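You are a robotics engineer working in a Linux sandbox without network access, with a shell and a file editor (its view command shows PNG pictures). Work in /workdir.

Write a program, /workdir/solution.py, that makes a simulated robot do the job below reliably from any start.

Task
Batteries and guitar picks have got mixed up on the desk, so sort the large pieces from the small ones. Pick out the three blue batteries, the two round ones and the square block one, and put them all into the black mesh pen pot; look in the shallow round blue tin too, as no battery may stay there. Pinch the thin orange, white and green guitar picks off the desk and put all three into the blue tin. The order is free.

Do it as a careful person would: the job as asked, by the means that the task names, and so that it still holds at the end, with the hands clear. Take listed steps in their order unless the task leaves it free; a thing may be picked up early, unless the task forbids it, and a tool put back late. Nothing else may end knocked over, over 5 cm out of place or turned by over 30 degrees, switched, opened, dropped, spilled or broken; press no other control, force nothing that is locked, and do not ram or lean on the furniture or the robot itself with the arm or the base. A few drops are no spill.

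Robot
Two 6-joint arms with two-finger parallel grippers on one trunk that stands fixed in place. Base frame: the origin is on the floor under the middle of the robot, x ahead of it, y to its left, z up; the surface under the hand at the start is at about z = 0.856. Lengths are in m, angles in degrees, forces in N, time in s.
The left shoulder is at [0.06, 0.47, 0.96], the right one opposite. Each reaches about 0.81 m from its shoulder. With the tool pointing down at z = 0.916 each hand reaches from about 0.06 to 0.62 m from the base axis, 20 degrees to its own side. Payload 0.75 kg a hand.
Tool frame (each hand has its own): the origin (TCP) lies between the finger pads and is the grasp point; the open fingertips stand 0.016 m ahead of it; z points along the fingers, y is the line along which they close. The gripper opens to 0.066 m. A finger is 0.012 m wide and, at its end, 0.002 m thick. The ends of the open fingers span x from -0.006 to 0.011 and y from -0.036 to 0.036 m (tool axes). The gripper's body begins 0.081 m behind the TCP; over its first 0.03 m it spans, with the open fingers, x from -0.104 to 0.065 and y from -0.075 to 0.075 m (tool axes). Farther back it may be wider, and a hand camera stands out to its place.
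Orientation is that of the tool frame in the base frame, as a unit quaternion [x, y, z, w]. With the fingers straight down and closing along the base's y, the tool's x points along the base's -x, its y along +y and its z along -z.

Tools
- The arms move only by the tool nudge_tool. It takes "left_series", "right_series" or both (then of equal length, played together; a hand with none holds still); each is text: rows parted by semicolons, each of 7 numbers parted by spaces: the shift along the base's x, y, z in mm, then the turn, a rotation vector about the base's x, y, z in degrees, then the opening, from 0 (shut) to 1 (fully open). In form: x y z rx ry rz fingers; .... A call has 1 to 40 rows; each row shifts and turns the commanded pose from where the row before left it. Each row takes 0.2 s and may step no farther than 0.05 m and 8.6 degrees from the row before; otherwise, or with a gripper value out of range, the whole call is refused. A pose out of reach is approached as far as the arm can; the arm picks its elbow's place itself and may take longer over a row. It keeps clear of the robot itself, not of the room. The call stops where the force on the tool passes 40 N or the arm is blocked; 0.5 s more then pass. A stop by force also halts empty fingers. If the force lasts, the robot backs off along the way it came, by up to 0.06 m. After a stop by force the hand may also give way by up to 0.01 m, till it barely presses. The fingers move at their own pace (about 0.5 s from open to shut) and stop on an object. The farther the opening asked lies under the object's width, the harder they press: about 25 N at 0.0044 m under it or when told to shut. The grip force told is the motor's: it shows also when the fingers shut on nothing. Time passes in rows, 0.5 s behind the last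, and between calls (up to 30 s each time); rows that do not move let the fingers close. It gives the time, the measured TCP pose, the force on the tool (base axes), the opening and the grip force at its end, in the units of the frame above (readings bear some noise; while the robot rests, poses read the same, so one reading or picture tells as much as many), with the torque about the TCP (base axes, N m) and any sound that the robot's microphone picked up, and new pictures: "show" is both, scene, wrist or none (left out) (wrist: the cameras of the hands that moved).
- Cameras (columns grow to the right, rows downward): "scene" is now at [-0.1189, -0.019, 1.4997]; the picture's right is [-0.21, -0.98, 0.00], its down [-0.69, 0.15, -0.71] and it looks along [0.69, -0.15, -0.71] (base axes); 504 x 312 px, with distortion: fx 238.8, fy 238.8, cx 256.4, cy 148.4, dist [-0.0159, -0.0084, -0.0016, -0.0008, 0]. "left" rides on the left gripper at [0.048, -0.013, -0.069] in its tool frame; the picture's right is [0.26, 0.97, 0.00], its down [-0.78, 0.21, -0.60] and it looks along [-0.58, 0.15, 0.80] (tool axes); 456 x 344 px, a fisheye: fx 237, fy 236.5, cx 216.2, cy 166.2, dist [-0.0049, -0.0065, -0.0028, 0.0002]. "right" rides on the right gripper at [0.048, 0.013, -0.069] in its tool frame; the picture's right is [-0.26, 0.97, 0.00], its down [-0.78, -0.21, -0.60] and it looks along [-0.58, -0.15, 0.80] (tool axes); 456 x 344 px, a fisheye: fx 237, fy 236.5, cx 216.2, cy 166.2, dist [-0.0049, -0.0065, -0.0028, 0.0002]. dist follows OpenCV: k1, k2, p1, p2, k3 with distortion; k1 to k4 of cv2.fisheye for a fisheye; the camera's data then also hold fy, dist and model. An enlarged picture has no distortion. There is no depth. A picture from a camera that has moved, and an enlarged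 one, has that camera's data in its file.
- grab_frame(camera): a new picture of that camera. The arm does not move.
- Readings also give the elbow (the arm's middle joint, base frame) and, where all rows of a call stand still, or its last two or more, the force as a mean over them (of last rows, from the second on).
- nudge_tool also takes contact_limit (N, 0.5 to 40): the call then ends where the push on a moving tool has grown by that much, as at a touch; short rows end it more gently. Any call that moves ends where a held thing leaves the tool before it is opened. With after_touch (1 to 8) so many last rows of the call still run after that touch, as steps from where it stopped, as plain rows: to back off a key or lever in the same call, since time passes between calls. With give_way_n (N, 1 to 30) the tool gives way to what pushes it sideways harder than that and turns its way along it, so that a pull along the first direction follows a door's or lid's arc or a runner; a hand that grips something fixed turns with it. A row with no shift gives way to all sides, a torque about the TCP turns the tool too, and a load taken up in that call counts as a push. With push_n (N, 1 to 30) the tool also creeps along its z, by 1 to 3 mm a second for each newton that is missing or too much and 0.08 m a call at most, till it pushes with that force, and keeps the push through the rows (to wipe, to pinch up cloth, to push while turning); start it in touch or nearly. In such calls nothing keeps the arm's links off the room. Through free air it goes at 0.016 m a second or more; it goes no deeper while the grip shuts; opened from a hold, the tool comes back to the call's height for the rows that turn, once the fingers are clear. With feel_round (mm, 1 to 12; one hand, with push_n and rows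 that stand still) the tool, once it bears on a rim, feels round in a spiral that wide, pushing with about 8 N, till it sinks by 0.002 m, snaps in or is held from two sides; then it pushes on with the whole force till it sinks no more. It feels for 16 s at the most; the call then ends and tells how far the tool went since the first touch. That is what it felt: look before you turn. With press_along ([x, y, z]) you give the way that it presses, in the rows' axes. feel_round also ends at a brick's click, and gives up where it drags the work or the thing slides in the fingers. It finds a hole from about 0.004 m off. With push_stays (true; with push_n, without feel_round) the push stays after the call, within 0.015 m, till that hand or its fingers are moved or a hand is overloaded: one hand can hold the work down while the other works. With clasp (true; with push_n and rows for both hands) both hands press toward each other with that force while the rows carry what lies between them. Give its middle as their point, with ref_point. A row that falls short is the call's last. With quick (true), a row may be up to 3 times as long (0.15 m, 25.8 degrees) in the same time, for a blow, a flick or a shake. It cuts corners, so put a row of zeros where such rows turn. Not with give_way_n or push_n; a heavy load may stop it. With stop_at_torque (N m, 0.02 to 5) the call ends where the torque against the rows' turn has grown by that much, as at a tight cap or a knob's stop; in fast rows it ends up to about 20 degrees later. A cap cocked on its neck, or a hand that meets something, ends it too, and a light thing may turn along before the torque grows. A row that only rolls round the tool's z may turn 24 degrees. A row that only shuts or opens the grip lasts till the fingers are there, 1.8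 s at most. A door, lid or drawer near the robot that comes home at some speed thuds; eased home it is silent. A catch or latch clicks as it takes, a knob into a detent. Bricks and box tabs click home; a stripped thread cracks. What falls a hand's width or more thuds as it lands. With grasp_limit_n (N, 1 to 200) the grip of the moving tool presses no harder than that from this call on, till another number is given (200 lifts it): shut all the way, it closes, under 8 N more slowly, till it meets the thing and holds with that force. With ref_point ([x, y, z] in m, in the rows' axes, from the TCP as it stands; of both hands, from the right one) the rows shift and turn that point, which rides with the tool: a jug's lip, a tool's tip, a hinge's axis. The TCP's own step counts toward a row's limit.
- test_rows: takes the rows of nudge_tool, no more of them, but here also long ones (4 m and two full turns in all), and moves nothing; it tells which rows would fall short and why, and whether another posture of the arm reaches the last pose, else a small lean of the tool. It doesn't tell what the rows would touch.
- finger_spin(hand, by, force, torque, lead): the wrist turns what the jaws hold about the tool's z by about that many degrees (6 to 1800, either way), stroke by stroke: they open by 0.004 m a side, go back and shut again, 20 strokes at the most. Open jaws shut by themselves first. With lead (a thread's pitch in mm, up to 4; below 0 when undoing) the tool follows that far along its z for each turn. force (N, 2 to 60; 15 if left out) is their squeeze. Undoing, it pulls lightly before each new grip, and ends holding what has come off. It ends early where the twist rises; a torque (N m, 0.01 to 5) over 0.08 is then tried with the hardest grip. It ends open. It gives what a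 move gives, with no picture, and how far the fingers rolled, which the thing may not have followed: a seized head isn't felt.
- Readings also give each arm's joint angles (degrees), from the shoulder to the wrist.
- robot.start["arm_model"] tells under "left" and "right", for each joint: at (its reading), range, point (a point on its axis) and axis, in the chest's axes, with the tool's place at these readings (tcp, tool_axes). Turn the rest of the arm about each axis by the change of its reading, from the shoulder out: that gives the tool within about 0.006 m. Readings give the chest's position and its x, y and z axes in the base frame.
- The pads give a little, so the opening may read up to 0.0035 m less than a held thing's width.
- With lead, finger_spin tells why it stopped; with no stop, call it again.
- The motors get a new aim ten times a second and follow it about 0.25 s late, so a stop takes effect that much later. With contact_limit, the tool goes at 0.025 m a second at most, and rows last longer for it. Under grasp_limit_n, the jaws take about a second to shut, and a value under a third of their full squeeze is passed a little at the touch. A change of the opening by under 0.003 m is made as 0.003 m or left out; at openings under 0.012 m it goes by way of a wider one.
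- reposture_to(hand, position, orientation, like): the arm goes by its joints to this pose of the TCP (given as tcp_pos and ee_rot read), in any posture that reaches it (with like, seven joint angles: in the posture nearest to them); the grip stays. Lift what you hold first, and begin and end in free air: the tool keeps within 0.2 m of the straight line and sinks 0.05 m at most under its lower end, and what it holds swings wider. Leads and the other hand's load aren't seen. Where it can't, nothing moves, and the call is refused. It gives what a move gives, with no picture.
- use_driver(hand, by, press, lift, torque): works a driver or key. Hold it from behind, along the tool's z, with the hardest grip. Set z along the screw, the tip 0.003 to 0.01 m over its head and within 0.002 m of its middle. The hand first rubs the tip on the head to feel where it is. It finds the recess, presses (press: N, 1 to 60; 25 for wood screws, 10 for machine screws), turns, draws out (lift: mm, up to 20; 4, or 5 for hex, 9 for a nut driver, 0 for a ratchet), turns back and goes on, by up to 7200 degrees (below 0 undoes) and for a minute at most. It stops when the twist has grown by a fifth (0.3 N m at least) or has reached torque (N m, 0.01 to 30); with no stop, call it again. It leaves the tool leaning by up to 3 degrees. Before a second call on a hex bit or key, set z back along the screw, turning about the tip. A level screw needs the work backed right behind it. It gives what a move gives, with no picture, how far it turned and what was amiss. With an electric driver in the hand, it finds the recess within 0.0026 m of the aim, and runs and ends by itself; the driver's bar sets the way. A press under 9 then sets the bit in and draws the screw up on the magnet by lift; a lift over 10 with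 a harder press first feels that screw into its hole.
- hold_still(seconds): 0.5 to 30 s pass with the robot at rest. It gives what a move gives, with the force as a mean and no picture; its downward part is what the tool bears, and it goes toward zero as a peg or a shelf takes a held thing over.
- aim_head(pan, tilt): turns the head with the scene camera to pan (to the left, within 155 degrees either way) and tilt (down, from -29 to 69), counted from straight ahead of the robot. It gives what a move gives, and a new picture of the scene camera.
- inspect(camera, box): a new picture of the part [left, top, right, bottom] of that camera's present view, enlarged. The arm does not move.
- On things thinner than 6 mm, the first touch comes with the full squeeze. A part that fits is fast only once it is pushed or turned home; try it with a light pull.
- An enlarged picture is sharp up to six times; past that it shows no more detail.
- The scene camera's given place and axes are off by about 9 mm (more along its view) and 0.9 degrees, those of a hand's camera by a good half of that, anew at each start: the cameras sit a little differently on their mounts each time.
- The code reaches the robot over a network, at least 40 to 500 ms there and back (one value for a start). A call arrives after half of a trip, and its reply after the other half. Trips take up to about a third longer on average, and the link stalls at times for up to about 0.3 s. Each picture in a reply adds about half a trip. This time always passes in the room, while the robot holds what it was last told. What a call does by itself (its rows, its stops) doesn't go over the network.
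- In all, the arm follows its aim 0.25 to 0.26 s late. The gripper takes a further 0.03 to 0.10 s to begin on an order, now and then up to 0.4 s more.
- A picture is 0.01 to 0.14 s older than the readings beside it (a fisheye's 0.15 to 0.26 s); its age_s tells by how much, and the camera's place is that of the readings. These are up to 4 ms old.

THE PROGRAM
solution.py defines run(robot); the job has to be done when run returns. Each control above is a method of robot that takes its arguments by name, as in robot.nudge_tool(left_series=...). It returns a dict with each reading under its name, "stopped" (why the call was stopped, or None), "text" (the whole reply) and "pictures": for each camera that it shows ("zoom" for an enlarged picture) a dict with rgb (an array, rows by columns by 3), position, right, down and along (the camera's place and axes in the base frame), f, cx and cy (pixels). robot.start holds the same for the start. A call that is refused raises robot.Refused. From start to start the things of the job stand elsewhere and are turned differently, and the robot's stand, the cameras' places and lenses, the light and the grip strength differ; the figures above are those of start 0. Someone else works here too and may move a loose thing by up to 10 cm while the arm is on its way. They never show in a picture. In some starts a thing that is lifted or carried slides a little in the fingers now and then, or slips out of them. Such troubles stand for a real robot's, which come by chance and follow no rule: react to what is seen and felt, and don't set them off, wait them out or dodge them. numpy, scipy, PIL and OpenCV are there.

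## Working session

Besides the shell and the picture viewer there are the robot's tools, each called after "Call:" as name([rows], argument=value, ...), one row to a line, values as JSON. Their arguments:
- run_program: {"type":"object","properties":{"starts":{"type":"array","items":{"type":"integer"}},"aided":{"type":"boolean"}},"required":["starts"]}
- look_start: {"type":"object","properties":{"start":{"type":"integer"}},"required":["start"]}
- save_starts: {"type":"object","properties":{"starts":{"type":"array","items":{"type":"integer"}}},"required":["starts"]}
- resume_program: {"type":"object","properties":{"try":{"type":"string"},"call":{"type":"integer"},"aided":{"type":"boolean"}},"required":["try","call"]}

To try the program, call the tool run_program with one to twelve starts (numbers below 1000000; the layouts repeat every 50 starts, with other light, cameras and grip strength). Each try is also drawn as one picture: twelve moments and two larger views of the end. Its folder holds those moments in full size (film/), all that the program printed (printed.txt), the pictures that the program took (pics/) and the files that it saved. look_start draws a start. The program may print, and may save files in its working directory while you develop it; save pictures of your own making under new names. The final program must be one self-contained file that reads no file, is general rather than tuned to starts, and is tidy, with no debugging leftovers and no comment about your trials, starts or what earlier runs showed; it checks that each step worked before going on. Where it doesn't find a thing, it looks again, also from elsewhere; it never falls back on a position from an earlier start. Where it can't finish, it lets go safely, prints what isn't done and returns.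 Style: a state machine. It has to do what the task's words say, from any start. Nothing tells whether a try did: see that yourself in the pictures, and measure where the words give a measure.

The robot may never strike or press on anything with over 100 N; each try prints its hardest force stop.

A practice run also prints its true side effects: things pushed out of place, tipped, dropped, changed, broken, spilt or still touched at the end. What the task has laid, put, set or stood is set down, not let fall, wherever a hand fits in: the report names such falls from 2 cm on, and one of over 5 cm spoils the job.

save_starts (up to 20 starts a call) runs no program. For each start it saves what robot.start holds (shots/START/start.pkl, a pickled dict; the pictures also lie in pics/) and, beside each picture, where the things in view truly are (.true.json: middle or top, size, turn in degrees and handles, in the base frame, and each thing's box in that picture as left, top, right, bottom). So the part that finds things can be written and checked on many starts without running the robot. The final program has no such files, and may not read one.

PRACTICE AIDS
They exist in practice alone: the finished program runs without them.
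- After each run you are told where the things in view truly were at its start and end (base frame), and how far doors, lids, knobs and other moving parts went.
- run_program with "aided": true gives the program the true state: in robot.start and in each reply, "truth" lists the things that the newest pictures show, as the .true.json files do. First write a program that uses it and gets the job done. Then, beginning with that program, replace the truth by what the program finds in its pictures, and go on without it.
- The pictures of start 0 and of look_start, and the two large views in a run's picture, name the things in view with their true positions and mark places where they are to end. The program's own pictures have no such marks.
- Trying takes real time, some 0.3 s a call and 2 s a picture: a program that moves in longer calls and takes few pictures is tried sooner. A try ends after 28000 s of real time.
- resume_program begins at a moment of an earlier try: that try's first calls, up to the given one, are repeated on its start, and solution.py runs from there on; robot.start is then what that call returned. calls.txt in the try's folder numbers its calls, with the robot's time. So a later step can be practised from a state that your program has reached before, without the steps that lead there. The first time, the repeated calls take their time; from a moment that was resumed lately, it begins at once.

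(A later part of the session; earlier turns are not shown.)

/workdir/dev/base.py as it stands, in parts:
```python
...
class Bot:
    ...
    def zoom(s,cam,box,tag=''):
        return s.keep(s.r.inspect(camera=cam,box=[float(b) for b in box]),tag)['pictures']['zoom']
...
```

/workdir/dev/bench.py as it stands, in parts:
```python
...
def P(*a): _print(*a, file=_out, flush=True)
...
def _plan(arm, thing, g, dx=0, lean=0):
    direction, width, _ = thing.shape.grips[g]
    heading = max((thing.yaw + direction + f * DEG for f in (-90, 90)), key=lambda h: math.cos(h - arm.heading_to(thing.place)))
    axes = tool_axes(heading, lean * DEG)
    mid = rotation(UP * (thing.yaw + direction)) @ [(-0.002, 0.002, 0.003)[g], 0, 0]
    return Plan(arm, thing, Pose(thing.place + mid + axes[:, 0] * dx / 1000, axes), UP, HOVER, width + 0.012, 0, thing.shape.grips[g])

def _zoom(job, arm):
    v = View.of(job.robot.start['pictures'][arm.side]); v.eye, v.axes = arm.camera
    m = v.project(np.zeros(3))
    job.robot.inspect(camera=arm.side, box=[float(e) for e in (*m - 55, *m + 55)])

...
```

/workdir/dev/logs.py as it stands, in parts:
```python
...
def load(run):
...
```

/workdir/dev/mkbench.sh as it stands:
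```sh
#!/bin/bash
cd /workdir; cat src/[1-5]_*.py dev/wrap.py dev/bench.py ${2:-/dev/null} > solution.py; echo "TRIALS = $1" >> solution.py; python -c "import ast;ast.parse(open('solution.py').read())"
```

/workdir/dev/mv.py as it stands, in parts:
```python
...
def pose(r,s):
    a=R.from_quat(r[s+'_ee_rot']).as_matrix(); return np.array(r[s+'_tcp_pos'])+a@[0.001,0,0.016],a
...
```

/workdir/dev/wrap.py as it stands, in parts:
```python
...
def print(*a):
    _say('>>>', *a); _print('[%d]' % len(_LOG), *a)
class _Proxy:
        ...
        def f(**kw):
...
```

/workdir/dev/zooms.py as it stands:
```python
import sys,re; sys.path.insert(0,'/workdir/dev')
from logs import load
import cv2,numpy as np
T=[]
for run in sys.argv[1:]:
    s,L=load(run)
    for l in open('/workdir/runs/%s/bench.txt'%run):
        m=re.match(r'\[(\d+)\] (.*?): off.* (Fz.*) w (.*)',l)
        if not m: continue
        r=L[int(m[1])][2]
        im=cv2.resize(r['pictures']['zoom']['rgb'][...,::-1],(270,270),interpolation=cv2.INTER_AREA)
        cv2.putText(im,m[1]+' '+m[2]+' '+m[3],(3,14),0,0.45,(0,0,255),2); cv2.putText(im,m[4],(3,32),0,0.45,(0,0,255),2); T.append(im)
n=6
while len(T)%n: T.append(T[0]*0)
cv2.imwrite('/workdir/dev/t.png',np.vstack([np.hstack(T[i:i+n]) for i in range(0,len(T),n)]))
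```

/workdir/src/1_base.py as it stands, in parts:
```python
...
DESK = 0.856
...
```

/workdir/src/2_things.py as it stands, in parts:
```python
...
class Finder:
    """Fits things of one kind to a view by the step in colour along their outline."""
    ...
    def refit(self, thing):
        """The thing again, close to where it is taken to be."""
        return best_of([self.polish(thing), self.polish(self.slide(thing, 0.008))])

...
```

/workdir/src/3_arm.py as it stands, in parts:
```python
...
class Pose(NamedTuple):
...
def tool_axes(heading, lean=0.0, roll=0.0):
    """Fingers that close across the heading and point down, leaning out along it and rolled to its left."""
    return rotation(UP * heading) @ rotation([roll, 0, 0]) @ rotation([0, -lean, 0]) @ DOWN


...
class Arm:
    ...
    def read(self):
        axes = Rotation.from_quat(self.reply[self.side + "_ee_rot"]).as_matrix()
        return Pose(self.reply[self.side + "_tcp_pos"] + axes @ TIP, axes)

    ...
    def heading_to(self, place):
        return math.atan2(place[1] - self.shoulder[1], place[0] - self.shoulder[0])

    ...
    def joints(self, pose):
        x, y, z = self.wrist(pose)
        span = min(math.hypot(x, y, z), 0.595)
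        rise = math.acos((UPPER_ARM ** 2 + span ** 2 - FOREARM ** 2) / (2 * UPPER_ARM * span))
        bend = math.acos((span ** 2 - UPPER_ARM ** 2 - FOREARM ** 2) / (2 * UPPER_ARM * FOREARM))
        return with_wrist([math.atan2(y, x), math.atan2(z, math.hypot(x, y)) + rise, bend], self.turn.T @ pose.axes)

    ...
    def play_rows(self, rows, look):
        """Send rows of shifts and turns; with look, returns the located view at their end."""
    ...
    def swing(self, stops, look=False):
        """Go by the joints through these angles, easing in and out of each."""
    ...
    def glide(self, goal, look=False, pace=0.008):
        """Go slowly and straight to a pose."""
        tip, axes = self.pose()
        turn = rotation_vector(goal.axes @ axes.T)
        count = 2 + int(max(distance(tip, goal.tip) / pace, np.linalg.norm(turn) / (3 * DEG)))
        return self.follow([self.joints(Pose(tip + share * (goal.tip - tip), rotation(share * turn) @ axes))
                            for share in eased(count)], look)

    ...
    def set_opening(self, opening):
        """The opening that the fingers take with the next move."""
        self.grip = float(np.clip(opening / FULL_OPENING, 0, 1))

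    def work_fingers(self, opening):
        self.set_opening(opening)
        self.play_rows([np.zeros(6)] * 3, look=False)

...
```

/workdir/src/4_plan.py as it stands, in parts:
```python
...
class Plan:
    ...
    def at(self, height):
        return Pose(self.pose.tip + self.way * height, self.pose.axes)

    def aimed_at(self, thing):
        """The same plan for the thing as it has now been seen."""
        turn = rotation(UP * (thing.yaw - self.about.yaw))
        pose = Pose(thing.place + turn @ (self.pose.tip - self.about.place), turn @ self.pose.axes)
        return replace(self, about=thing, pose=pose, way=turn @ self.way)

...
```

```bash
cd /workdir; cat dev/logs.py; cat runs/017_start1/bench.txt | cut -c1-170; python - <<'E'
import sys; sys.path.insert(0,'dev')
from logs import load
import numpy as np
np.set_printoptions(precision=1,suppress=True,linewidth=200)
s,L=load('017_start1')
for i in range(30,48):
    n,k,r=L[i]
    if n!='nudge_tool': continue
    side='left' if 'left_series' in k else 'right'
    print(i,k[side+'_series'].split(';')[-1].split()[-1],'t%.1f'%r['time'],np.array(r[side+'_tcp_pos'])*1000,np.array(r[side+'_force']),r[side+'_gripper_width'],r[side+'_gripper_force'],r['stopped'])
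print(L[40][2]['text'])
E
python -c "
import json,glob
d=json.load(open(glob.glob('/workdir/shots/0/pics/*scene*.true.json')[0]))
print(json.dumps(d)[:2500])"
```

```text
import pickle,glob,os,cv2,numpy as np
def load(run):
    d='/workdir/runs/'+run
    start,L=pickle.load(open(d+'/log.pkl','rb'))
    fs=sorted(glob.glob(d+'/pics/*.png'),key=lambda f:int(os.path.basename(f).split('_')[0]))
    by={}
    for f in fs: by.setdefault(os.path.basename(f)[:-4].split('_')[1],[]).append(f)
    for r in [start]+[r for _,_,r in L]:
        if isinstance(r,str): continue
        for c,p in r['pictures'].items():
            p['file']=by[c].pop(0); p['rgb']=cv2.imread(p['file'])[...,::-1].copy()
    return start,L
[33] g0 dx0 l0 open: off [-0.3  0.3  1.6] Fz 16 w 29.0(0N)
[35] g0 dx0 l0 1.0: off [-0.7  0.9  1.5] Fz 11 w 24.1(1N)
[38] g0 dx0 l0 -0.5: off [-1.   0.2  1.5] Fz 13 w 22.3(4N)
the right arm was stopped: stopped in row 3 (right hand): the held thing left the tool; the commanded pose is now the measured one
[41] g0 dx0 l0 -1.5: off [-2.1  0.5  1.5] Fz -1 w 19.7(0N)
[44] g0 dx0 l0 -2.5: off [-2.4  0.4  1. ] Fz 2 w 19.7(0N)
[47] g0 dx0 l0 -4.0: off [-2.2  0.3  1.1] Fz 0 w 18.6(0N)
[59] g1 dx0 l0 open: off [0.8 0.4 2. ] Fz 12 w 32.2(0N)
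[61] g1 dx0 l0 1.0: off [0.6 0.8 1.8] Fz 12 w 27.8(3N)
[64] g1 dx0 l0 -0.5: off [0.3 0.5 1.8] Fz 9 w 25.8(4N)
[67] g1 dx0 l0 -1.5: off [0.3 0.4 1.8] Fz 12 w 25.8(5N)
the right arm was stopped: stopped in row 2 (right hand): the held thing left the tool; the commanded pose is now the measured one
[70] g1 dx0 l0 -2.5: off [0.3 0.4 1.7] Fz 1 w 23.2(1N)
[73] g1 dx0 l0 -4.0: off [0.1 0.6 1.5] Fz -0 w 22.3(0N)
[84] g0 dx0 l4 open: off [-0.5 -0.6  0.8] Fz 14 w 28.7(0N)
[86] g0 dx0 l4 1.0: off [-0.2  1.4  0.9] Fz 11 w 23.5(0N)
[89] g0 dx0 l4 -0.5: off [-0.7  1.8  1. ] Fz 11 w 22.6(3N)
[92] g0 dx0 l4 -1.5: off [-0.6  1.8  1. ] Fz 12 w 20.9(4N)
[95] g0 dx0 l4 -2.5: off [-0.5  1.   1.1] Fz 10 w 19.7(1N)
[98] g0 dx0 l4 -4.0: off [-0.6  0.7  0.8] Fz 14 w 19.4(2N)
30 0.439 t37.1 [ 407.4 -254.9  871.7] [4.9 3.2 8.2] 0.0293 0.6 None
31 0.439 t38.3 [ 407.6 -254.8  871.7] [-8.4 -4.1  4.5] 0.029 0.6 None
32 0.439 t39.5 [ 407.7 -254.7  871.6] [ 4.9  4.9 16.1] 0.029 0.0 None
34 0.356 t41.1 [ 408.  -254.1  871.7] [-0.2  1.5 11. ] 0.0241 0.6 None
36 0.383 t42.6 [ 408.  -254.1  871.7] [ 0.5  2.5 11. ] 0.0241 0.7 None
37 0.333 t44.0 [ 408.4 -254.7  871.7] [ 5.5  4.5 13.3] 0.0223 4.4 None
39 0.368 t45.4 [ 408.7 -255.4  871.7] [ 2.8  1.9 12.2] 0.0255 0.3 None
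40 0.318 t46.8 [ 409.3 -254.2  871.7] [-2.9 -2.1 -0.6] 0.0197 0.3 stopped in row 3 (right hand): the held thing left the tool; the commanded pose is now the measured one
42 0.353 t48.3 [ 409.5 -255.   872.1] [-2.9 -2.9 -0.7] 0.0235 0.0 None
43 0.303 t49.7 [ 409.6 -254.3  872.2] [0.1 1.  1.8] 0.0197 0.0 None
45 0.330 t51.1 [ 409.6 -254.4  872.1] [2.1 0.  0.6] 0.0226 0.1 None
46 0.280 t52.5 [ 409.5 -254.4  872.1] [1.9 0.2 0. ] 0.0186 0.0 None
time: 46.8
left_tcp_pos: [0.3484, 0.479, 1.1245]
left_ee_rot: [-0.024, 0.999, -0.03, 0.004]
left_force: [4.6, 0.0, 5.0]
left_mean force: [4.1, 0.3, 0.08]
left_ft_torque: [-0.02, 0.37, 0.01]
left_gripper_width: 0.0661
left_gripper_force: 0.1
left_joint angles: [-4.2, -12.5, 0.0, 91.3, 3.5, 100.9, -0.8]
left_elbow: [0.0531, 0.4691, 1.266]
right_tcp_pos: [0.4093, -0.2542, 0.8717]
right_ee_rot: [-0.162, 0.987, -0.01, 0.015]
right_force: [-2.9, -2.1, -0.6]
right_mean force: [4.18, 4.12, 11.99]
right_ft_torque: [0.23, -0.19, 0.04]
right_gripper_width: 0.0197
right_gripper_force: 0.3
right_joint angles: [32.6, 18.1, 0.0, 103.0, -2.0, 57.9, 14.9]
right_elbow: [0.186, -0.389, 1.227]
right joints allow a turn about the tool's z of: [160.0, -190.0]
chest position: [-0.0001, -0.0003, 0.9599]
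chest axes: [[1.0, 0.0, 0.0001], [0.0, 1.0, 0.0], [-0.0001, 0.0, 1.0]]
head pan, tilt: [-0.1, 45.0]
stopped in row 3 (right hand): the held thing left the tool; the commanded pose is now the measured one
{"time_s": 0.0, "things": [{"name": "aa battery", "centre": [0.43, 0.0, 0.867], "size": [0.05, 0.014, 0.015], "yaw": -90.0, "tilt": 0, "foot_top_z": [0.86, 0.874], "box": [204, 169, 220, 175]}, {"name": "pen pot", "centre": [0.545, 0.0, 0.905], "size": [0.08, 0.08, 0.098], "yaw": -90.0, "tilt": 0, "foot_top_z": [0.856, 0.954], "box": [194, 124, 220, 158]}, {"name": "aa battery", "centre": [0.591, -0.163, 0.863], "size": [0.05, 0.014, 0.015], "yaw": 68.0, "tilt": 0, "foot_top_z": [0.856, 0.87], "box": [243, 133, 256, 138]}, {"name": "block battery", "centre": [0.429, 0.226, 0.88], "size": [0.026, 0.018, 0.048], "yaw": 32.0, "tilt": 0, "foot_top_z": [0.856, 0.904], "box": [135, 172, 148, 188]}, {"name": "guitar pick", "centre": [0.41, 0.142, 0.857], "size": [0.026, 0.03, 0.001], "yaw": 144.0, "tilt": 0, "foot_top_z": [0.856, 0.857], "box": [166, 182, 176, 189]}, {"name": "pick tin", "centre": [0.43, 0.0, 0.867], "size": [0.08, 0.08, 0.022], "yaw": -90.0, "tilt": 0, "foot_top_z": [0.856, 0.878], "box": [200, 161, 224, 183]}, {"name": "guitar pick", "centre": [0.374, -0.119, 0.857], "size": [0.026, 0.03, 0.001], "yaw": 153.0, "tilt": 0, "foot_top_z": [0.856, 0.857], "box": [245, 178, 254, 184]}, {"name": "guitar pick", "centre": [0.423, -0.235, 0.857], "size": [0.026, 0.03, 0.001], "yaw": 34.0, "tilt": 0, "foot_top_z": [0.856, 0.857], "box": [274, 163, 282, 169]}, {"name": "patch cable plug", "centre": [0.613, -0.07, 0.862], "size": [0.07, 0.012, 0.012], "yaw": 180.0, "tilt": 0, "foot_top_z": [0.856, 0.868], "box": [224, 129, 228, 142]}, {"name": "left click button", "centre":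 [0.621, 0.097, 0.876], "handles": [[0.621, 0.097, 0.879]], "moves": "slides", "axis": [0.0, 0.0, -1.0], "now": -0.0, "shut_open": [0.0, 0.001], "box": [178, 133, 188, 142]}, {"name": "right click button", "centre": [0.626, 0.061, 0.876], "handles": [[0.626, 0.061, 0.879]], "moves": "slides", "axis": [0.0, 0.0, -1.0], "now": -0.0, "shut_open": [0.0, 0.001], "box": [187, 131, 196, 139]}]}
```

```bash
cd /workdir; cat > dev/b3.py <<'E'

def _touch(arm, goal, step=0.0015):
    for k in range(14):
        z = arm.read().tip[2]
        arm.glide(Pose(np.append(goal.tip[:2], arm.pose().tip[2] - step), goal.axes), pace=0.004)
        if z - arm.read().tip[2] < 0.0003 and arm.pose().tip[2] < goal.tip[2] + 0.003 and arm.reply[arm.side + '_force'][2] > 7.5: return k
    return -1

def _trial(job, arm, thing, home, g, mode, val):
    plan = _plan(arm, thing, g); w = plan.grip[1] * 1000
    arm.squeeze = 200; arm.set_opening(plan.opening)
    arm.swing([arm.joints(plan.at(0.03))])
    v = arm.glide(plan.at(0.01), look=True)
    thing = Finder(v, thing.kind).refit(thing); plan = plan.aimed_at(thing)
    arm.set_opening(plan.grip[1] + 0.0065)
    arm.glide(plan.at(0.004)); k = _touch(arm, plan.pose)
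    G = lambda: arm.reply[arm.side + '_gripper_force']
    def rec(tag):
        P('[%d] g%d %s%.1f %s: off' % (len(_LOG), g, mode, val, tag), (arm.pose().tip - plan.pose.tip) @ plan.pose.axes * 1000, 'Fz %.0f' % arm.reply[arm.side + '_force'][2], 'w %.1f(%.0fN)' % (arm.opening * 1000, G())); _zoom(job, arm)
    res = 'miss'
    try:
        if mode == 'pos': arm.set_opening((w + val) / 1000); arm.play_rows([np.zeros(6)], False)
        else: arm.squeeze = val; arm.work_fingers(0)
        s = 'w %.1f(%.0fN)' % (arm.opening * 1000, G())
        arm.glide(plan.at(0.028)); rec('lifted ' + s.replace('w ', ''))
        if G() > 1.5 and arm.opening > 0.01:
            res = 'swing-lost'
            there = plan.aimed_at(replace(thing, place=np.append(home, DESK), yaw=thing.yaw + (0.6 if len(_LOG) % 3 else -1.2)))
            for k in range(2):
                arm.swing([arm.joints(Pose(plan.at(0.04).tip + (0, 0.06 * arm.sign, 0), tool_axes(arm.heading_to(home), 0.3))), arm.joints(there.at(0.025))])
            rec('swung')
            if G() > 1.5 and arm.opening > 0.01:
                res = 'OK'; arm.glide(there.at(0.003)); plan = there; thing = there.about
    except Trouble as t: P('   ', str(t)[:70])
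    P('RES', g, mode, val, res)
    arm.squeeze = 200; arm.work_fingers(plan.opening); arm.glide(plan.at(0.05))
    return thing
E
dev/mkbench.sh "[(0,'pos',-0.5),(1,'pos',-0.5),(0,'lim',3),(1,'lim',3),(0,'pos',-1),(1,'pos',-1),(0,'lim',5),(0,'pos',-0.5),(0,'lim',2),(0,'pos',-0.2)]" dev/b3.py
```

```text
(no output)
```

Call:
run_program(starts=[1,3], aided=true)

```text
start 1: the program ran to its end; ended at 344 s after 206 calls; force stops 0; side effects: none; picture: runs/018_start1/film.png
truly, at the start (base frame, m): aa battery middle [0.43, -0.05, 0.867], turned -90.0 degrees; pen pot middle [0.545, -0.05, 0.905], turned -90.0 degrees; aa battery middle [0.429, -0.379, 0.863], turned 18.0 degrees; block battery middle [0.475, 0.125, 0.88], turned -77.0 degrees; guitar pick middle [0.529, 0.03, 0.857], turned -91.0 degrees; pick tin middle [0.43, -0.05, 0.867], turned -90.0 degrees; guitar pick middle [0.401, -0.254, 0.857], turned -105.0 degrees; guitar pick middle [0.515, -0.124, 0.857], turned 59.0 degrees; Space key middle [0.587, 0.51, 0.873], slid to -0.0 (shut 0.0, open 0.003); right Alt key middle [0.589, 0.44, 0.873], slid to -0.0 (shut 0.0, open 0.003); Sys key middle [0.589, 0.416, 0.873], slid to -0.0 (shut 0.0, open 0.003); Menu key middle [0.59, 0.393, 0.873], slid to -0.0 (shut 0.0, open 0.003); M key middle [0.607, 0.475, 0.873], slid to -0.0 (shut 0.0, open 0.003); N key middle [0.606, 0.494, 0.873], slid to -0.0 (shut 0.0, open 0.003); comma key middle [0.607, 0.457, 0.873], slid to -0.0 (shut 0.0, open 0.003); B key middle [0.606, 0.513, 0.873], slid to -0.0 (shut 0.0, open 0.003)
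truly, at the end (base frame, m): aa battery middle [0.43, -0.05, 0.867], turned -90.0 degrees; pen pot middle [0.545, -0.05, 0.905], turned -90.0 degrees; aa battery middle [0.429, -0.379, 0.863], turned 18.0 degrees; block battery middle [0.475, 0.125, 0.88], turned -77.0 degrees; guitar pick middle [0.529, 0.03, 0.857], turned -91.0 degrees; pick tin middle [0.43, -0.05, 0.867], turned -90.0 degrees; guitar pick middle [0.386, -0.234, 0.857], turned 82.0 degrees; guitar pick middle [0.515, -0.124, 0.857], turned 59.0 degrees; patch cable plug middle [0.613, -0.12, 0.862], turned 180.0 degrees; patch cable plug middle [0.613, -0.075, 0.862], turned -180.0 degrees; patch cable plug middle [0.693, -0.15, 0.862], turned 180.0 degrees; right click button middle [0.626, 0.011, 0.876], slid to -0.0 (shut 0.0, open 0.001); Space key middle [0.587, 0.51, 0.873], slid to -0.0 (shut 0.0, open 0.003); right Alt key middle [0.589, 0.44, 0.873], slid to -0.0 (shut 0.0, open 0.003); Sys key middle [0.589, 0.416, 0.873], slid to -0.0 (shut 0.0, open 0.003); Alt key middle [0.585, 0.581, 0.873], slid to -0.0 (shut 0.0, open 0.003)
truly, parts that move: Space key slides from 0 (shut) to 3 (open) mm: -0 at the start, -0 to -0 on the way, -0 at the end; right Alt key slides from 0 (shut) to 3 (open) mm: -0 at the start, -0 to -0 on the way, -0 at the end; Sys key slides from 0 (shut) to 3 (open) mm: -0 at the start, -0 to -0 on the way, -0 at the end; Menu key slides from 0 (shut) to 3 (open) mm: -0 at the start, -0 to -0 on the way, -0 at the end; M key slides from 0 (shut) to 3 (open) mm: -0 at the start, -0 to -0 on the way, -0 at the end; N key slides from 0 (shut) to 3 (open) mm: -0 at the start, -0 to -0 on the way, -0 at the end; comma key slides from 0 (shut) to 3 (open) mm: -0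 at the start, -0 to -0 on the way, -0 at the end; B key slides from 0 (shut) to 3 (open) mm: -0 at the start, -0 to -0 on the way, -0 at the end
pr su t=344 cpu=14

start 3: the program ran to its end; ended at 389 s after 192 calls; force stops 0; side effects: none; picture: runs/018_start3/film.png
truly, at the start (base frame, m): aa battery middle [0.43, 0.0, 0.867], turned -90.0 degrees; pen pot middle [0.545, 0.0, 0.905], turned -90.0 degrees; aa battery middle [0.392, -0.221, 0.863], turned 97.0 degrees; block battery middle [0.458, 0.204, 0.88], turned 165.0 degrees; guitar pick middle [0.335, 0.117, 0.857], turned 155.0 degrees; pick tin middle [0.43, 0.0, 0.867], turned -90.0 degrees; guitar pick middle [0.379, -0.116, 0.857], turned -114.0 degrees; guitar pick middle [0.477, -0.246, 0.857], turned -132.0 degrees; left click button middle [0.621, 0.097, 0.876], slid to -0.0 (shut 0.0, open 0.001); right click button middle [0.626, 0.061, 0.876], slid to -0.0 (shut 0.0, open 0.001)
truly, at the end (base frame, m): aa battery middle [0.43, 0.0, 0.867], turned -90.0 degrees; pen pot middle [0.545, 0.0, 0.905], turned -90.0 degrees; aa battery middle [0.392, -0.221, 0.863], turned 97.0 degrees; block battery middle [0.458, 0.204, 0.88], turned 165.0 degrees; guitar pick middle [0.401, 0.131, 0.857], turned 118.0 degrees; pick tin middle [0.43, 0.0, 0.867], turned -90.0 degrees; guitar pick middle [0.379, -0.116, 0.857], turned -114.0 degrees; guitar pick middle [0.477, -0.246, 0.857], turned -132.0 degrees; left click button middle [0.621, 0.097, 0.876], slid to -0.0 (shut 0.0, open 0.001); right click button middle [0.626, 0.061, 0.876], slid to -0.0 (shut 0.0, open 0.001); trackball middle [0.648, 0.082, 0.872], turned -82.0 degrees; USB stick middle [0.658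, 0.194, 0.86], turned 20.0 degrees; patch cable plug middle [0.613, -0.025, 0.862], turned -180.0 degrees; number pad 0 key middle [0.593, 0.321, 0.873], slid to -0.0 (shut 0.0, open 0.003); trackball ball middle [0.687, 0.088, 0.894], turned -90.0 degrees; desk down button middle [0.296, -0.135, 0.819], slid to -0.0 (shut 0.0, open 0.002)
truly, parts that move: left click button slides from 0 (shut) to 1 (open) mm: -0 at the start, -0 to -0 on the way, -0 at the end; right click button slides from 0 (shut) to 1 (open) mm: -0 at the start, -0 to -0 on the way, -0 at the end; number pad comma key slides from 0 (shut) to 3 (open) mm: -0 at the start, -0 to -0 on the way, -0 at the end; right Alt key slides from 0 (shut) to 3 (open) mm: -0 at the start, -0 to -0 on the way, -0 at the end; Sys key slides from 0 (shut) to 3 (open) mm: -0 at the start, -0 to -0 on the way, -0 at the end; Menu key slides from 0 (shut) to 3 (open) mm: -0 at the start, -0 to -0 on the way, -0 at the end; right Ctrl key slides from 0 (shut) to 3 (open) mm: -0 at the start, -0 to -0 on the way, -0 at the end; Space key slides from 0 (shut) to 3 (open) mm: -0 at the start, -0 to -0 on the way, -0 at the end
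pr su t=389 cpu=11
```

```bash
cd /workdir; cat runs/018_start{1,3}/bench.txt | cut -c1-150; python dev/zooms.py 018_start1 018_start3
```

```text
[33] g0 pos-0.5 lifted 22.6(4N): off [  1.   -1.8 -22.8] Fz -10 w 22.6(3N)
    the right arm was stopped: stopped in row 6 (right hand): the held thi
RES 0 pos -0.5 swing-lost
drag lean 30 push 5 asked [ 7.5 39.4] hand [10.5 37.7 -0.4] pick [ 9.7 37.4  0. ] F [-7.5, -10.8, 10.0] None
[59] g1 pos-0.5 lifted 26.1(2N): off [ -0.4  -1.6 -21.7] Fz -10 w 26.1(2N)
[64] g1 pos-0.5 swung: off [  0.9  -0.6 -25.3] Fz -1 w 25.5(0N)
RES 1 pos -0.5 swing-lost
[77] g0 lim3.0 lifted 25.5(2N): off [  0.4  -3.2 -24.9] Fz -9 w 0.0(0N)
RES 0 lim 3 miss
    the right arm was stopped: stopped in row 4 (right hand): the held thi
RES 1 lim 3 miss
[104] g0 pos-1.0 lifted 21.5(0N): off [ -0.2   1.5 -23.1] Fz -9 w 21.7(0N)
RES 0 pos -1 miss
[118] g1 pos-1.0 lifted 25.2(1N): off [  2.1  -2.6 -21.8] Fz -9 w 24.9(0N)
RES 1 pos -1 miss
[132] g0 lim5.0 lifted 18.0(4N): off [ -0.2  -1.7 -23.5] Fz -8 w 0.0(21N)
RES 0 lim 5 miss
drag lean 30 push 5 asked [ 29.2 -16.6] hand [ 26.4 -14.   -0.5] pick [ 26.4 -14.7   0. ] F [-11.1, -4.0, 8.8] None
[159] g0 pos-0.5 lifted 19.4(0N): off [ -0.3  -2.9 -19.1] Fz -9 w 22.6(0N)
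RES 0 pos -0.5 miss
[173] g0 lim2.0 lifted 11.0(3N): off [  1.7   2.3 -22.1] Fz -10 w 0.0(20N)
RES 0 lim 2 miss
drag lean 20 push 5 asked [ 32.  -35.5] hand [ 27.5 -32.4  -0.2] pick [ 25.9 -34.6   0. ] F [-11.3, -3.1, 10.6] None
[203] g0 pos-0.2 lifted 22.6(2N): off [  0.2  -1.6 -21.4] Fz -9 w 22.6(1N)
RES 0 pos -0.2 miss
drag lean 20 push 3 asked [66.2 15. ] hand [60.4 11.9  0.2] pick [59.6 12.6  0. ] F [-11.2, 6.1, 7.1] None
    the left arm was stopped: stopped in row 3 (left hand): the held thing
RES 0 pos -0.5 miss
    the left arm was stopped: stopped in row 4 (left hand): the held thing
RES 1 pos -0.5 miss
[71] g0 lim3.0 lifted 29.8(2N): off [  0.8   1.3 -22.4] Fz -8 w 9.4(0N)
RES 0 lim 3 miss
[84] g1 lim3.0 lifted 26.0(3N): off [  0.8   0.4 -22.7] Fz -8 w 26.0(3N)
    the left arm was stopped: stopped in row 5 (left hand): the held thing
RES 1 lim 3 swing-lost
    the left arm was stopped: stopped in row 2 (left hand): the held thing
RES 0 pos -1 miss
drag lean 10 push 5 asked [ 15.  -41.7] hand [ 15.6 -38.4   0.2] pick [ 16.9 -40.3   0. ] F [-9.5, 12.1, 9.6] None
    the left arm was stopped: stopped in row 2 (left hand): the held thing
RES 1 pos -1 miss
[132] g0 lim5.0 lifted 22.5(4N): off [  0.5   0.9 -23.5] Fz -8 w 22.5(4N)
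    the left arm was stopped: stopped in row 4 (left hand): the held thing
RES 0 lim 5 swing-lost
[146] g0 pos-0.5 lifted 22.5(2N): off [  0.3   0.8 -21.7] Fz -7 w 22.5(2N)
[150] g0 pos-0.5 swung: off [-10.1 -21.7 -24.8] Fz -1 w 22.5(2N)
RES 0 pos -0.5 OK
[169] g0 lim2.0 lifted 22.5(2N): off [  0.9   2.7 -16.7] Fz -7 w 22.5(2N)
[173] g0 lim2.0 swung: off [  0.8   2.1 -24.2] Fz -1 w 22.5(2N)
RES 0 lim 2 OK
[189] g0 pos-0.2 lifted 24.4(4N): off [  0.5   2.2 -23.3] Fz -8 w 22.8(0N)
RES 0 pos -0.2 miss
```

```bash
cd /workdir; cat src/1_base.py; ls runs/018_start3/film | head -20; python - <<'E'
import pickle
s=pickle.load(open('/workdir/shots/0/start.pkl','rb'))
print(s['arm_model']['left'])
E
```

```text
"""Sort the batteries into the pen pot and the guitar picks into the tin.

The head camera's enlarged pictures are merged into a map of the desk, and the things are found
on it by fitting their outlines. The arms' readings are too far off to pinch a pick, so each hand
finds its true pose by matching the desk's grain in its own camera against the map. A state
machine (class Job) fetches one thing after the other and checks every step.

Lengths are in metres and angles in radians. A hand's pose is the point between the ends of its
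fingertips together with the tool's axes, both in the map's frame.
"""
import math
from collections import Counter
from dataclasses import dataclass, replace
from enum import Enum, auto
from itertools import product
from typing import Callable, NamedTuple

import cv2
import numpy as np
from scipy.optimize import least_squares
from scipy.spatial.transform import Rotation

DEG = math.pi / 180
DESK = 0.856
UP = np.array([0.0, 0.0, 1.0])


# ---------------------------------------------------------------------------------------------
# Geometry and pictures

def rotation(vector):
    return cv2.Rodrigues(np.asarray(vector, float))[0]


def rotation_vector(matrix):
    return Rotation.from_matrix(matrix).as_rotvec()


def angle_between(a, b):
    return math.acos(np.clip((np.trace(a @ b.T) - 1) / 2, -1, 1))


def distance(a, b):
    return float(np.linalg.norm(np.subtract(a, b)))


def blur(image, sigma):
    return cv2.GaussianBlur(image, (0, 0), sigma)


def sample(image, pixels, outside=np.nan):
    """The image's values at an array (rows, columns, 2) of pixel positions."""
    return cv2.remap(image, pixels.astype(np.float32), None, cv2.INTER_LINEAR, borderValue=(outside,) * 3)


class View:
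    """A picture with its camera's pose and lens (pinhole, or fisheye where `bend` is given)."""

    def __init__(self, rgb, eye, axes, focal, centre, bend=None):
        self.rgb = rgb.astype(np.float32)
        self.eye, self.axes = np.array(eye, float), axes
        self.focal, self.centre, self.bend = np.array(focal), np.array(centre), bend
        self.clear = np.ones(rgb.shape[:2], bool)

    @classmethod
    def of(cls, picture):
        u, _, vt = np.linalg.svd(np.stack([picture["right"], picture["down"], picture["along"]], 1))
        bend = picture["dist"] if picture.get("model") == "fisheye" else None
        return cls(picture["rgb"], picture["position"], u @ vt, (picture["f"], picture.get("fy", picture["f"])),
                   (picture["cx"], picture["cy"]), bend)

    def stretch(self, angle):
        square = angle * angle
        return 1 + square * np.polyval(self.bend[::-1], square)

    def project(self, points):
        ray = (points - self.eye) @ self.axes
        if self.bend is None:
            return ray[..., :2] / np.maximum(ray[..., 2:], 1e-6) * self.focal + self.centre
        side = np.hypot(ray[..., :1], ray[..., 1:2]) + 1e-12
        angle = np.minimum(np.arctan2(side, ray[..., 2:]), 1.5)
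        return ray[..., :2] / side * angle * self.stretch(angle) * self.focal + self.centre

    def bearing(self, pixels):
        """Unit rays through pixels, in the camera's axes."""
        flat = (np.asarray(pixels, float) - self.centre) / self.focal
        radius = np.linalg.norm(flat, axis=-1, keepdims=True) + 1e-12
        angle = np.arctan(radius)
        if self.bend is not None:
            for _ in range(6):
                angle = radius / self.stretch(angle)
        return np.concatenate([flat / radius * np.sin(angle), np.cos(angle)], -1)

    def on_level(self, pixels, z=DESK):
        return meet_level(self.eye, self.bearing(pixels) @ self.axes.T, z)

    def silhouette(self, points, margin):
        """Mask of the pixels that a convex body covers, grown by a margin in pixels."""
        mask = np.zeros(self.clear.shape, np.uint8)
        hull = cv2.convexHull(np.round(self.project(points)).astype(np.int32))
        cv2.fillConvexPoly(mask, hull, 1)
        cv2.polylines(mask, [hull], True, 1, 2 * margin + 1)
        return mask > 0


def meet_level(eye, rays, z=DESK):
    """Where rays from the eye meet a level plane below it."""
    return eye + rays * (z - eye[2]) / np.minimum(rays[..., 2:], -0.02)


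class Grid:
    """A raster on the desk; its rows run with x and its columns with y."""

    def __init__(self, corner, shape, pitch):
        self.corner, self.shape, self.pitch = np.array(corner), shape, pitch

    def place(self, cells):
        xy = self.corner + np.asarray(cells, float)[..., ::-1] * self.pitch
        return np.concatenate([xy, np.full(xy.shape[:-1] + (1,), DESK)], -1)

    def points(self):
        return self.place(np.stack(np.meshgrid(np.arange(self.shape[1]), np.arange(self.shape[0])), -1))

    def view(self, rgb, eye):
        """A picture on this raster, as the view of a camera at the eye that looks straight down."""
        axes = np.array([[0.0, 1, 0], [1, 0, 0], [0, 0, -1]])
        focal = (eye[2] - DESK) / self.pitch
        return View(rgb, eye, axes, (focal, focal), (eye[:2] - self.corner)[::-1] / self.pitch)


# ---------------------------------------------------------------------------------------------
# The map of the desk, and finding a hand's camera on it

def grain(gray, valid):
    """The fine pattern of a picture, freed from light and shadow."""
    weight = valid.astype(np.float32)

    def smooth(image, sigma):
        return blur(image * weight, sigma) / np.maximum(blur(weight, sigma), 1e-3)

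    level = np.log(np.where(valid, gray, 0) + 20)
    detail = (smooth(level, 0.8) - smooth(level, 5)) * weight
    return detail / np.sqrt(smooth(detail ** 2, 10) + 0.012 ** 2)


def peak_offset(before, peak, after):
    return (before - after) / (2 * (before - 2 * peak + after) - 1e-9)


class DeskMap:
    """The desk from above at a millimetre a cell, as the head camera sees it."""

    GRID = Grid((0.26, -0.47), (560, 940), 0.001)
    POINTS = GRID.points()

    def __init__(self, robot):
        self.robot = robot
        self.tilt = np.eye(3)
        self.scene = View.of(robot.aim_head(pan=0, tilt=45)["pictures"]["scene"])
        self.tiles = self.view = self.grain = self.known = None

    def photograph(self):
        corners = self.scene.project(np.array(list(product((0.28, 0.78), (-0.42, 0.40), (DESK,)))))
        low, high = corners.min(0), corners.max(0)
        size = (high - low) / (3, 2) + 10
        self.tiles = []
        for left, top in product(*(np.linspace(low[k], high[k] - size[k], 3 - k) for k in (0, 1))):
            box = [float(edge) for edge in (left, top, left + size[0], top + size[1])]
            self.tiles.append(View.of(self.robot.inspect(camera="scene", box=box)["pictures"]["zoom"]))
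        self.merge()

    def merge(self):
        total, weights = 0, 0
        eye = self.tiles[0].eye
        for tile in self.tiles:
            pixels = tile.project(eye + (self.POINTS - eye) @ self.tilt)
            inset = np.minimum(pixels, np.array(tile.clear.shape[::-1]) - 1 - pixels).min(-1)
            weight = np.clip(inset - 1, 0, 40).astype(np.float32)
            total, weights = total + sample(tile.rgb, pixels, 0) * weight[..., None], weights + weight
        self.view = self.GRID.view(total / np.maximum(weights, 1e-6)[..., None], eye)
        self.view.clear = weights > 0

    def learn_grain(self):
        self.known = self.view.clear
        self.grain = grain(self.view.rgb.mean(2), self.known)

    def match(self, view, search, half, count, least):
        """Pairs of a pixel of a hand's view and the place on the map that has the same grain."""
        centre = (view.eye[:2] + 0.05 * view.axes[:2, 2] - self.GRID.corner) / self.GRID.pitch
        (top, left), (bottom, right) = np.clip([centre - 300, centre + 300], 0, self.GRID.shape).astype(int)
        points = self.POINTS[top:bottom, left:right]
        pixels = view.project(points)
        gray = sample(np.where(view.clear, blur(view.rgb.mean(2), 0.6), np.nan), pixels)
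        footprint = ((points - view.eye) ** 2).sum(2) / (view.eye[2] - DESK) / view.focal[0]
        valid = np.isfinite(gray) & (footprint < 0.0035)
        pattern = grain(gray, valid)
        valid &= self.known[top:bottom, left:right]
        whole = cv2.erode(valid.astype(np.uint8), np.ones((2 * half + 1,) * 2, np.uint8), borderValue=0)
        cells = np.argwhere(whole[::10, ::10]) * 10
        seen, places = [], []
        for row, col in cells[np.linspace(0, len(cells) - 1, min(count, len(cells))).astype(int)]:
            patch = pattern[row - half:row + half + 1, col - half:col + half + 1]
            reach = half + search
            first_row, first_col = max(0, top + row - reach), max(0, left + col - reach)
            window = self.grain[first_row:top + row + reach + 1, first_col:left + col + reach + 1]
            scores = cv2.matchTemplate(window, patch, cv2.TM_CCOEFF_NORMED)
            _, best, _, (u, v) = cv2.minMaxLoc(scores)
            if best > least and 0 < u < scores.shape[1] - 1 and 0 < v < scores.shape[0] - 1:
                seen.append(pixels[row, col])
                places.append((first_col + half + u + peak_offset(*scores[v, u - 1:u + 2]),
                               first_row + half + v + peak_offset(*scores[v - 1:v + 2, u])))
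        return np.reshape(seen, (-1, 2)), self.GRID.place(np.reshape(places, (-1, 2)))

    @staticmethod
    def misfit(view, rays, places, change):
        """How far the rays land from their places once the view is turned and shifted."""
        axes = rotation(change[:3]) @ view.axes
        return (meet_level(view.eye + change[3:], rays @ axes.T) - places)[:, :2]

    def adjust(self, view, pixels, places, tolerance):
        """Move the view so that the pixels fall on their places; returns the errors left."""
        rays = view.bearing(pixels)

        def residuals(change):
            errors = self.misfit(view, rays, places, change).ravel() / tolerance
            return np.concatenate([errors, change[:3] / 0.1, change[3:] / 0.03])

        change = least_squares(residuals, np.zeros(6), loss="cauchy", x_scale=[1, 1, 1, 0.1, 0.1, 0.1]).x
        errors = np.linalg.norm(self.misfit(view, rays, places, change), axis=1)
        view.axes, view.eye = rotation(change[:3]) @ view.axes, view.eye + change[3:]
        return errors

    def locate(self, view):
        """Correct the pose of a hand's view. Returns the matched pairs, or None if they are too few."""
        before = view.eye, view.axes
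        pixels, places = self.match(view, search=45, half=18, count=120, least=0.35)
        if len(pixels) < 8:
            return None
        guess = view.on_level(pixels)
        agree = cv2.findHomography(guess[:, :2] * 1000, places[:, :2] * 1000, cv2.RANSAC, 3.0, maxIters=3000)[1]
        agree = agree.ravel() > 0
        self.adjust(view, pixels[agree], places[agree], 0.004)
        for search in (8, 4):
            pixels, places = self.match(view, search, half=12, count=250, least=0.45)
            good = self.adjust(view, pixels, places, 0.001) < 0.0015
            if good.sum() < 20 or good.mean() < 0.5:
                view.eye, view.axes = before
                return None
        return pixels[good], places[good]

    def level(self, sightings):
        """Find the head camera's error in tilt from located hand views, as (view, pixels, places)."""
        eye = self.view.eye
        rays = [view.bearing(pixels) for view, pixels, _ in sightings]

        def residuals(x):
            tilt = rotation([x[0], x[1], 0])
            return 1000 * np.concatenate([
                self.misfit(view, ray, meet_level(eye, (places - eye) @ tilt.T), change).ravel()
                for (view, _, places), ray, change in zip(sightings, rays, x[2:].reshape(-1, 6))])

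        x = least_squares(residuals, np.zeros(2 + 6 * len(rays)), loss="cauchy", f_scale=0.5, x_scale="jac").x
        self.tilt = rotation([x[0], x[1], 0]) @ self.tilt
        self.merge()
        self.learn_grain()


00_0s.png
01_23s.png
02_43s.png
03_68s.png
04_91s.png
05_109s.png
06_144s.png
07_172s.png
08_212s.png
09_267s.png
10_316s.png
11_389s.png
{'at': [60.02, 16.74, 0.0, 51.81, 0.11, 112.15, 59.93], 'range': [[-175.0, 175.0], [-104.0, 70.0], [0.0, 0.0], [2.0, 178.0], [-175.0, 175.0], [-105.0, 126.0], [-175.0, 175.0]], 'point': [[0.06, 0.47, -0.0481], [0.06, 0.47, 0.0], [0.06, 0.47, 0.0], [0.1317, 0.3458, 0.2701], [0.2247, 0.1845, 0.3433], [0.2712, 0.1039, 0.3799], [0.2704, 0.1049, 0.2751]], 'axis': [[0.0, 0.0, -1.0], [0.8662, 0.4997, 0.0], [0.0, 0.0, 0.0], [0.8662, 0.4997, 0.0], [-0.4651, 0.8062, -0.3658], [0.8665, 0.4991, -0.0019], [0.0077, -0.0096, 0.9999]], 'slides': [False, False, False, False, False, False, False], 'tcp': [0.2698, 0.1058, 0.1801], 'tool_axes': [[-1.0, 0.0013, 0.0069], [0.0014, 1.0, 0.0096], [-0.0069, 0.0096, -0.9999]]}
```

View /workdir/runs/018_start3/film.png

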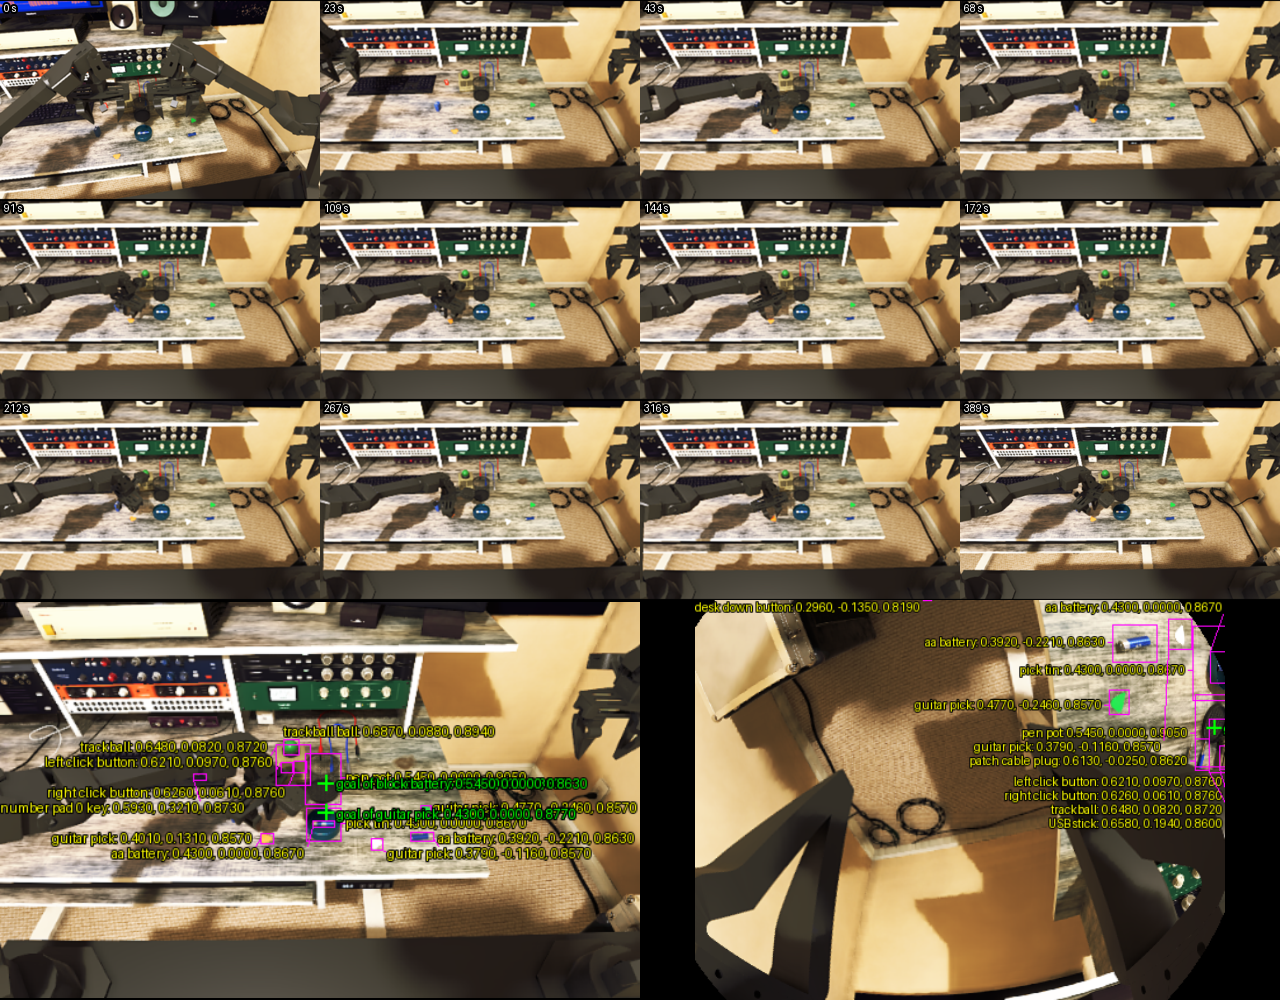

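```bash
cd /workdir; ls runs/018_start3/pics | head -20; cat dev/lib.py | head -60; python - <<'E'
import cv2,glob,numpy as np
fs=sorted(glob.glob('/workdir/runs/018_start3/pics/*zoom.png'))[:6]
ims=[cv2.imread(f) for f in fs]; print([i.shape for i in ims])
im=np.hstack([ims[1],ims[3],ims[5]])
fs=sorted(glob.glob('/workdir/runs/018_start1/pics/*zoom.png'))[:6]
ims=[cv2.imread(f) for f in fs]
im2=np.hstack([ims[1],ims[3],ims[5]])
w=min(im.shape[1],im2.shape[1])
cv2.imwrite('dev/t.png',np.vstack([im[:,:w],im2[:,:w]]))
E
```

```text
000_left.json
000_left.png
000_right.json
000_right.png
000_scene.json
000_scene.png
001_scene.json
001_scene.png
005_zoom.json
005_zoom.png
006_zoom.json
006_zoom.png
007_zoom.json
007_zoom.png
008_zoom.json
008_zoom.png
009_zoom.json
009_zoom.png
010_zoom.json
010_zoom.png
import sys,pickle,json,time,glob,os
exec(''.join(open(f).read() for f in sorted(glob.glob('/workdir/src/[1-5]_*.py'))))
np.set_printoptions(precision=1,suppress=True,linewidth=200)
def truth_things(tr):
    T=[]
    for t in tr:
        k={'aa battery':CELL,'pen pot':POT,'block battery':BLOCK,'guitar pick':PICKS[0],'pick tin':TIN}.get(t['name'])
        if k: T.append(Thing(k,k.shapes[0],np.array(t['centre'][:2]+[t['foot_top_z'][0]]),t['yaw']*DEG))
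    return T
[(313, 504, 3), (313, 504, 3), (313, 504, 3), (313, 504, 3), (313, 504, 3), (313, 504, 3)]
```

View /workdir/dev/t.png

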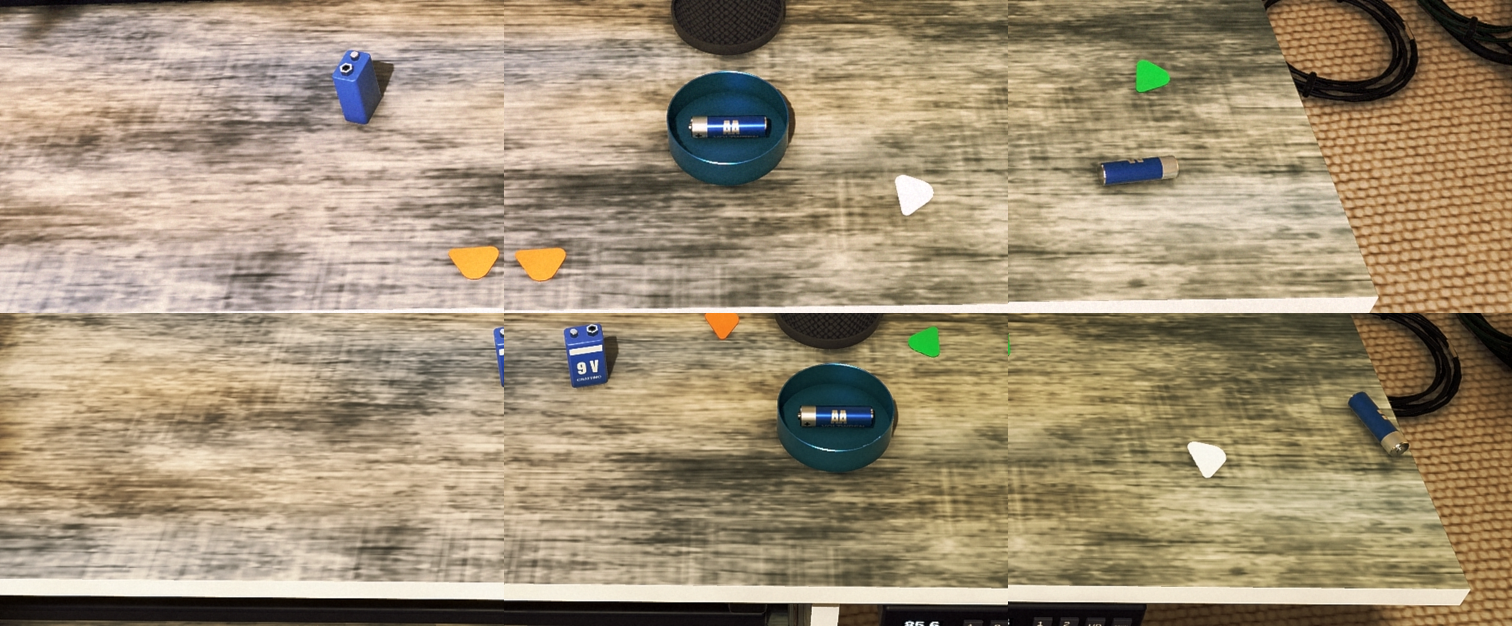

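```bash
cd /workdir; ls runs | tr '\n' ' '; ls dev; du -sh runs; nproc; free -g | head -2; cat dev/d4.py | head -30
```

```text
003_start0 004_start0 005_start0 006_start0 007_start0 008_start0 009_start1 009_start2 009_start4 009_start5 009_start6 009_start7 010_start0 011_start0 012_start1 012_start2 012_start3 012_start4 013_start1 013_start4 014_start1 015_start1 015_start4 016_start1 016_start3 017_start1 017_start3 018_start1 018_start3 b2.py
b3.py
base.py
bench.py
build.sh
core.py
d1.py
d2.py
d3.py
d4.py
e1.py
e2.py
e3.py
e4.py
e5.py
e6.py
kin.py
lay.png
lay.py
lib.py
log.py
logs.py
ls.py
m1.png
m1.py
m2.png
m2.py
m3.png
m3.py
mkbench.sh
mont.py
mv.py
p1.py
picks.py
sub.py
t.png
t1.py
t2.png
t2.py
t3.png
t3.py
t4.py
tile.py
vis.py
wrap.py
zooms.py
821M	runs
2
               total        used        free      shared  buff/cache   available
Mem:               3           0           3           0           0           3
exec(open('/workdir/dev/lib.py').read())
def pic(f):
    p=json.load(open(f[:-4]+'.json')); p['rgb']=cv2.imread(f)[...,::-1].copy(); return p
D=DeskMap.__new__(DeskMap); D.tilt=np.eye(3)
D.tiles=[View.of(pic('/workdir/runs/010_start0/pics/%03d_zoom.png'%i)) for i in (21,22,24,25,26,27)]
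D.merge()
F=Finder(D.view,POT)
S=F.seeds()
print(S*1000)
for xy in S:
    f=F.fits_at(xy)[0]; print(xy*1000,f.place*1000,'%.2f'%f.score)
im=np.clip(D.view.rgb,0,255).astype(np.uint8)[...,::-1].copy()
for xy in S: cv2.circle(im,tuple(np.round(D.view.project(np.append(xy,DESK))).astype(int).tolist()),4,(0,0,255),1)
t=F.fits_at((0.537,0.01))[0]; print(t.place,t.score)
cv2.polylines(im,[cv2.convexHull(np.round(D.view.project(t.body())).astype(np.int32))],True,(0,255,0),1)
cv2.imwrite('/workdir/dev/t.png',im[::-1,::-1])
```

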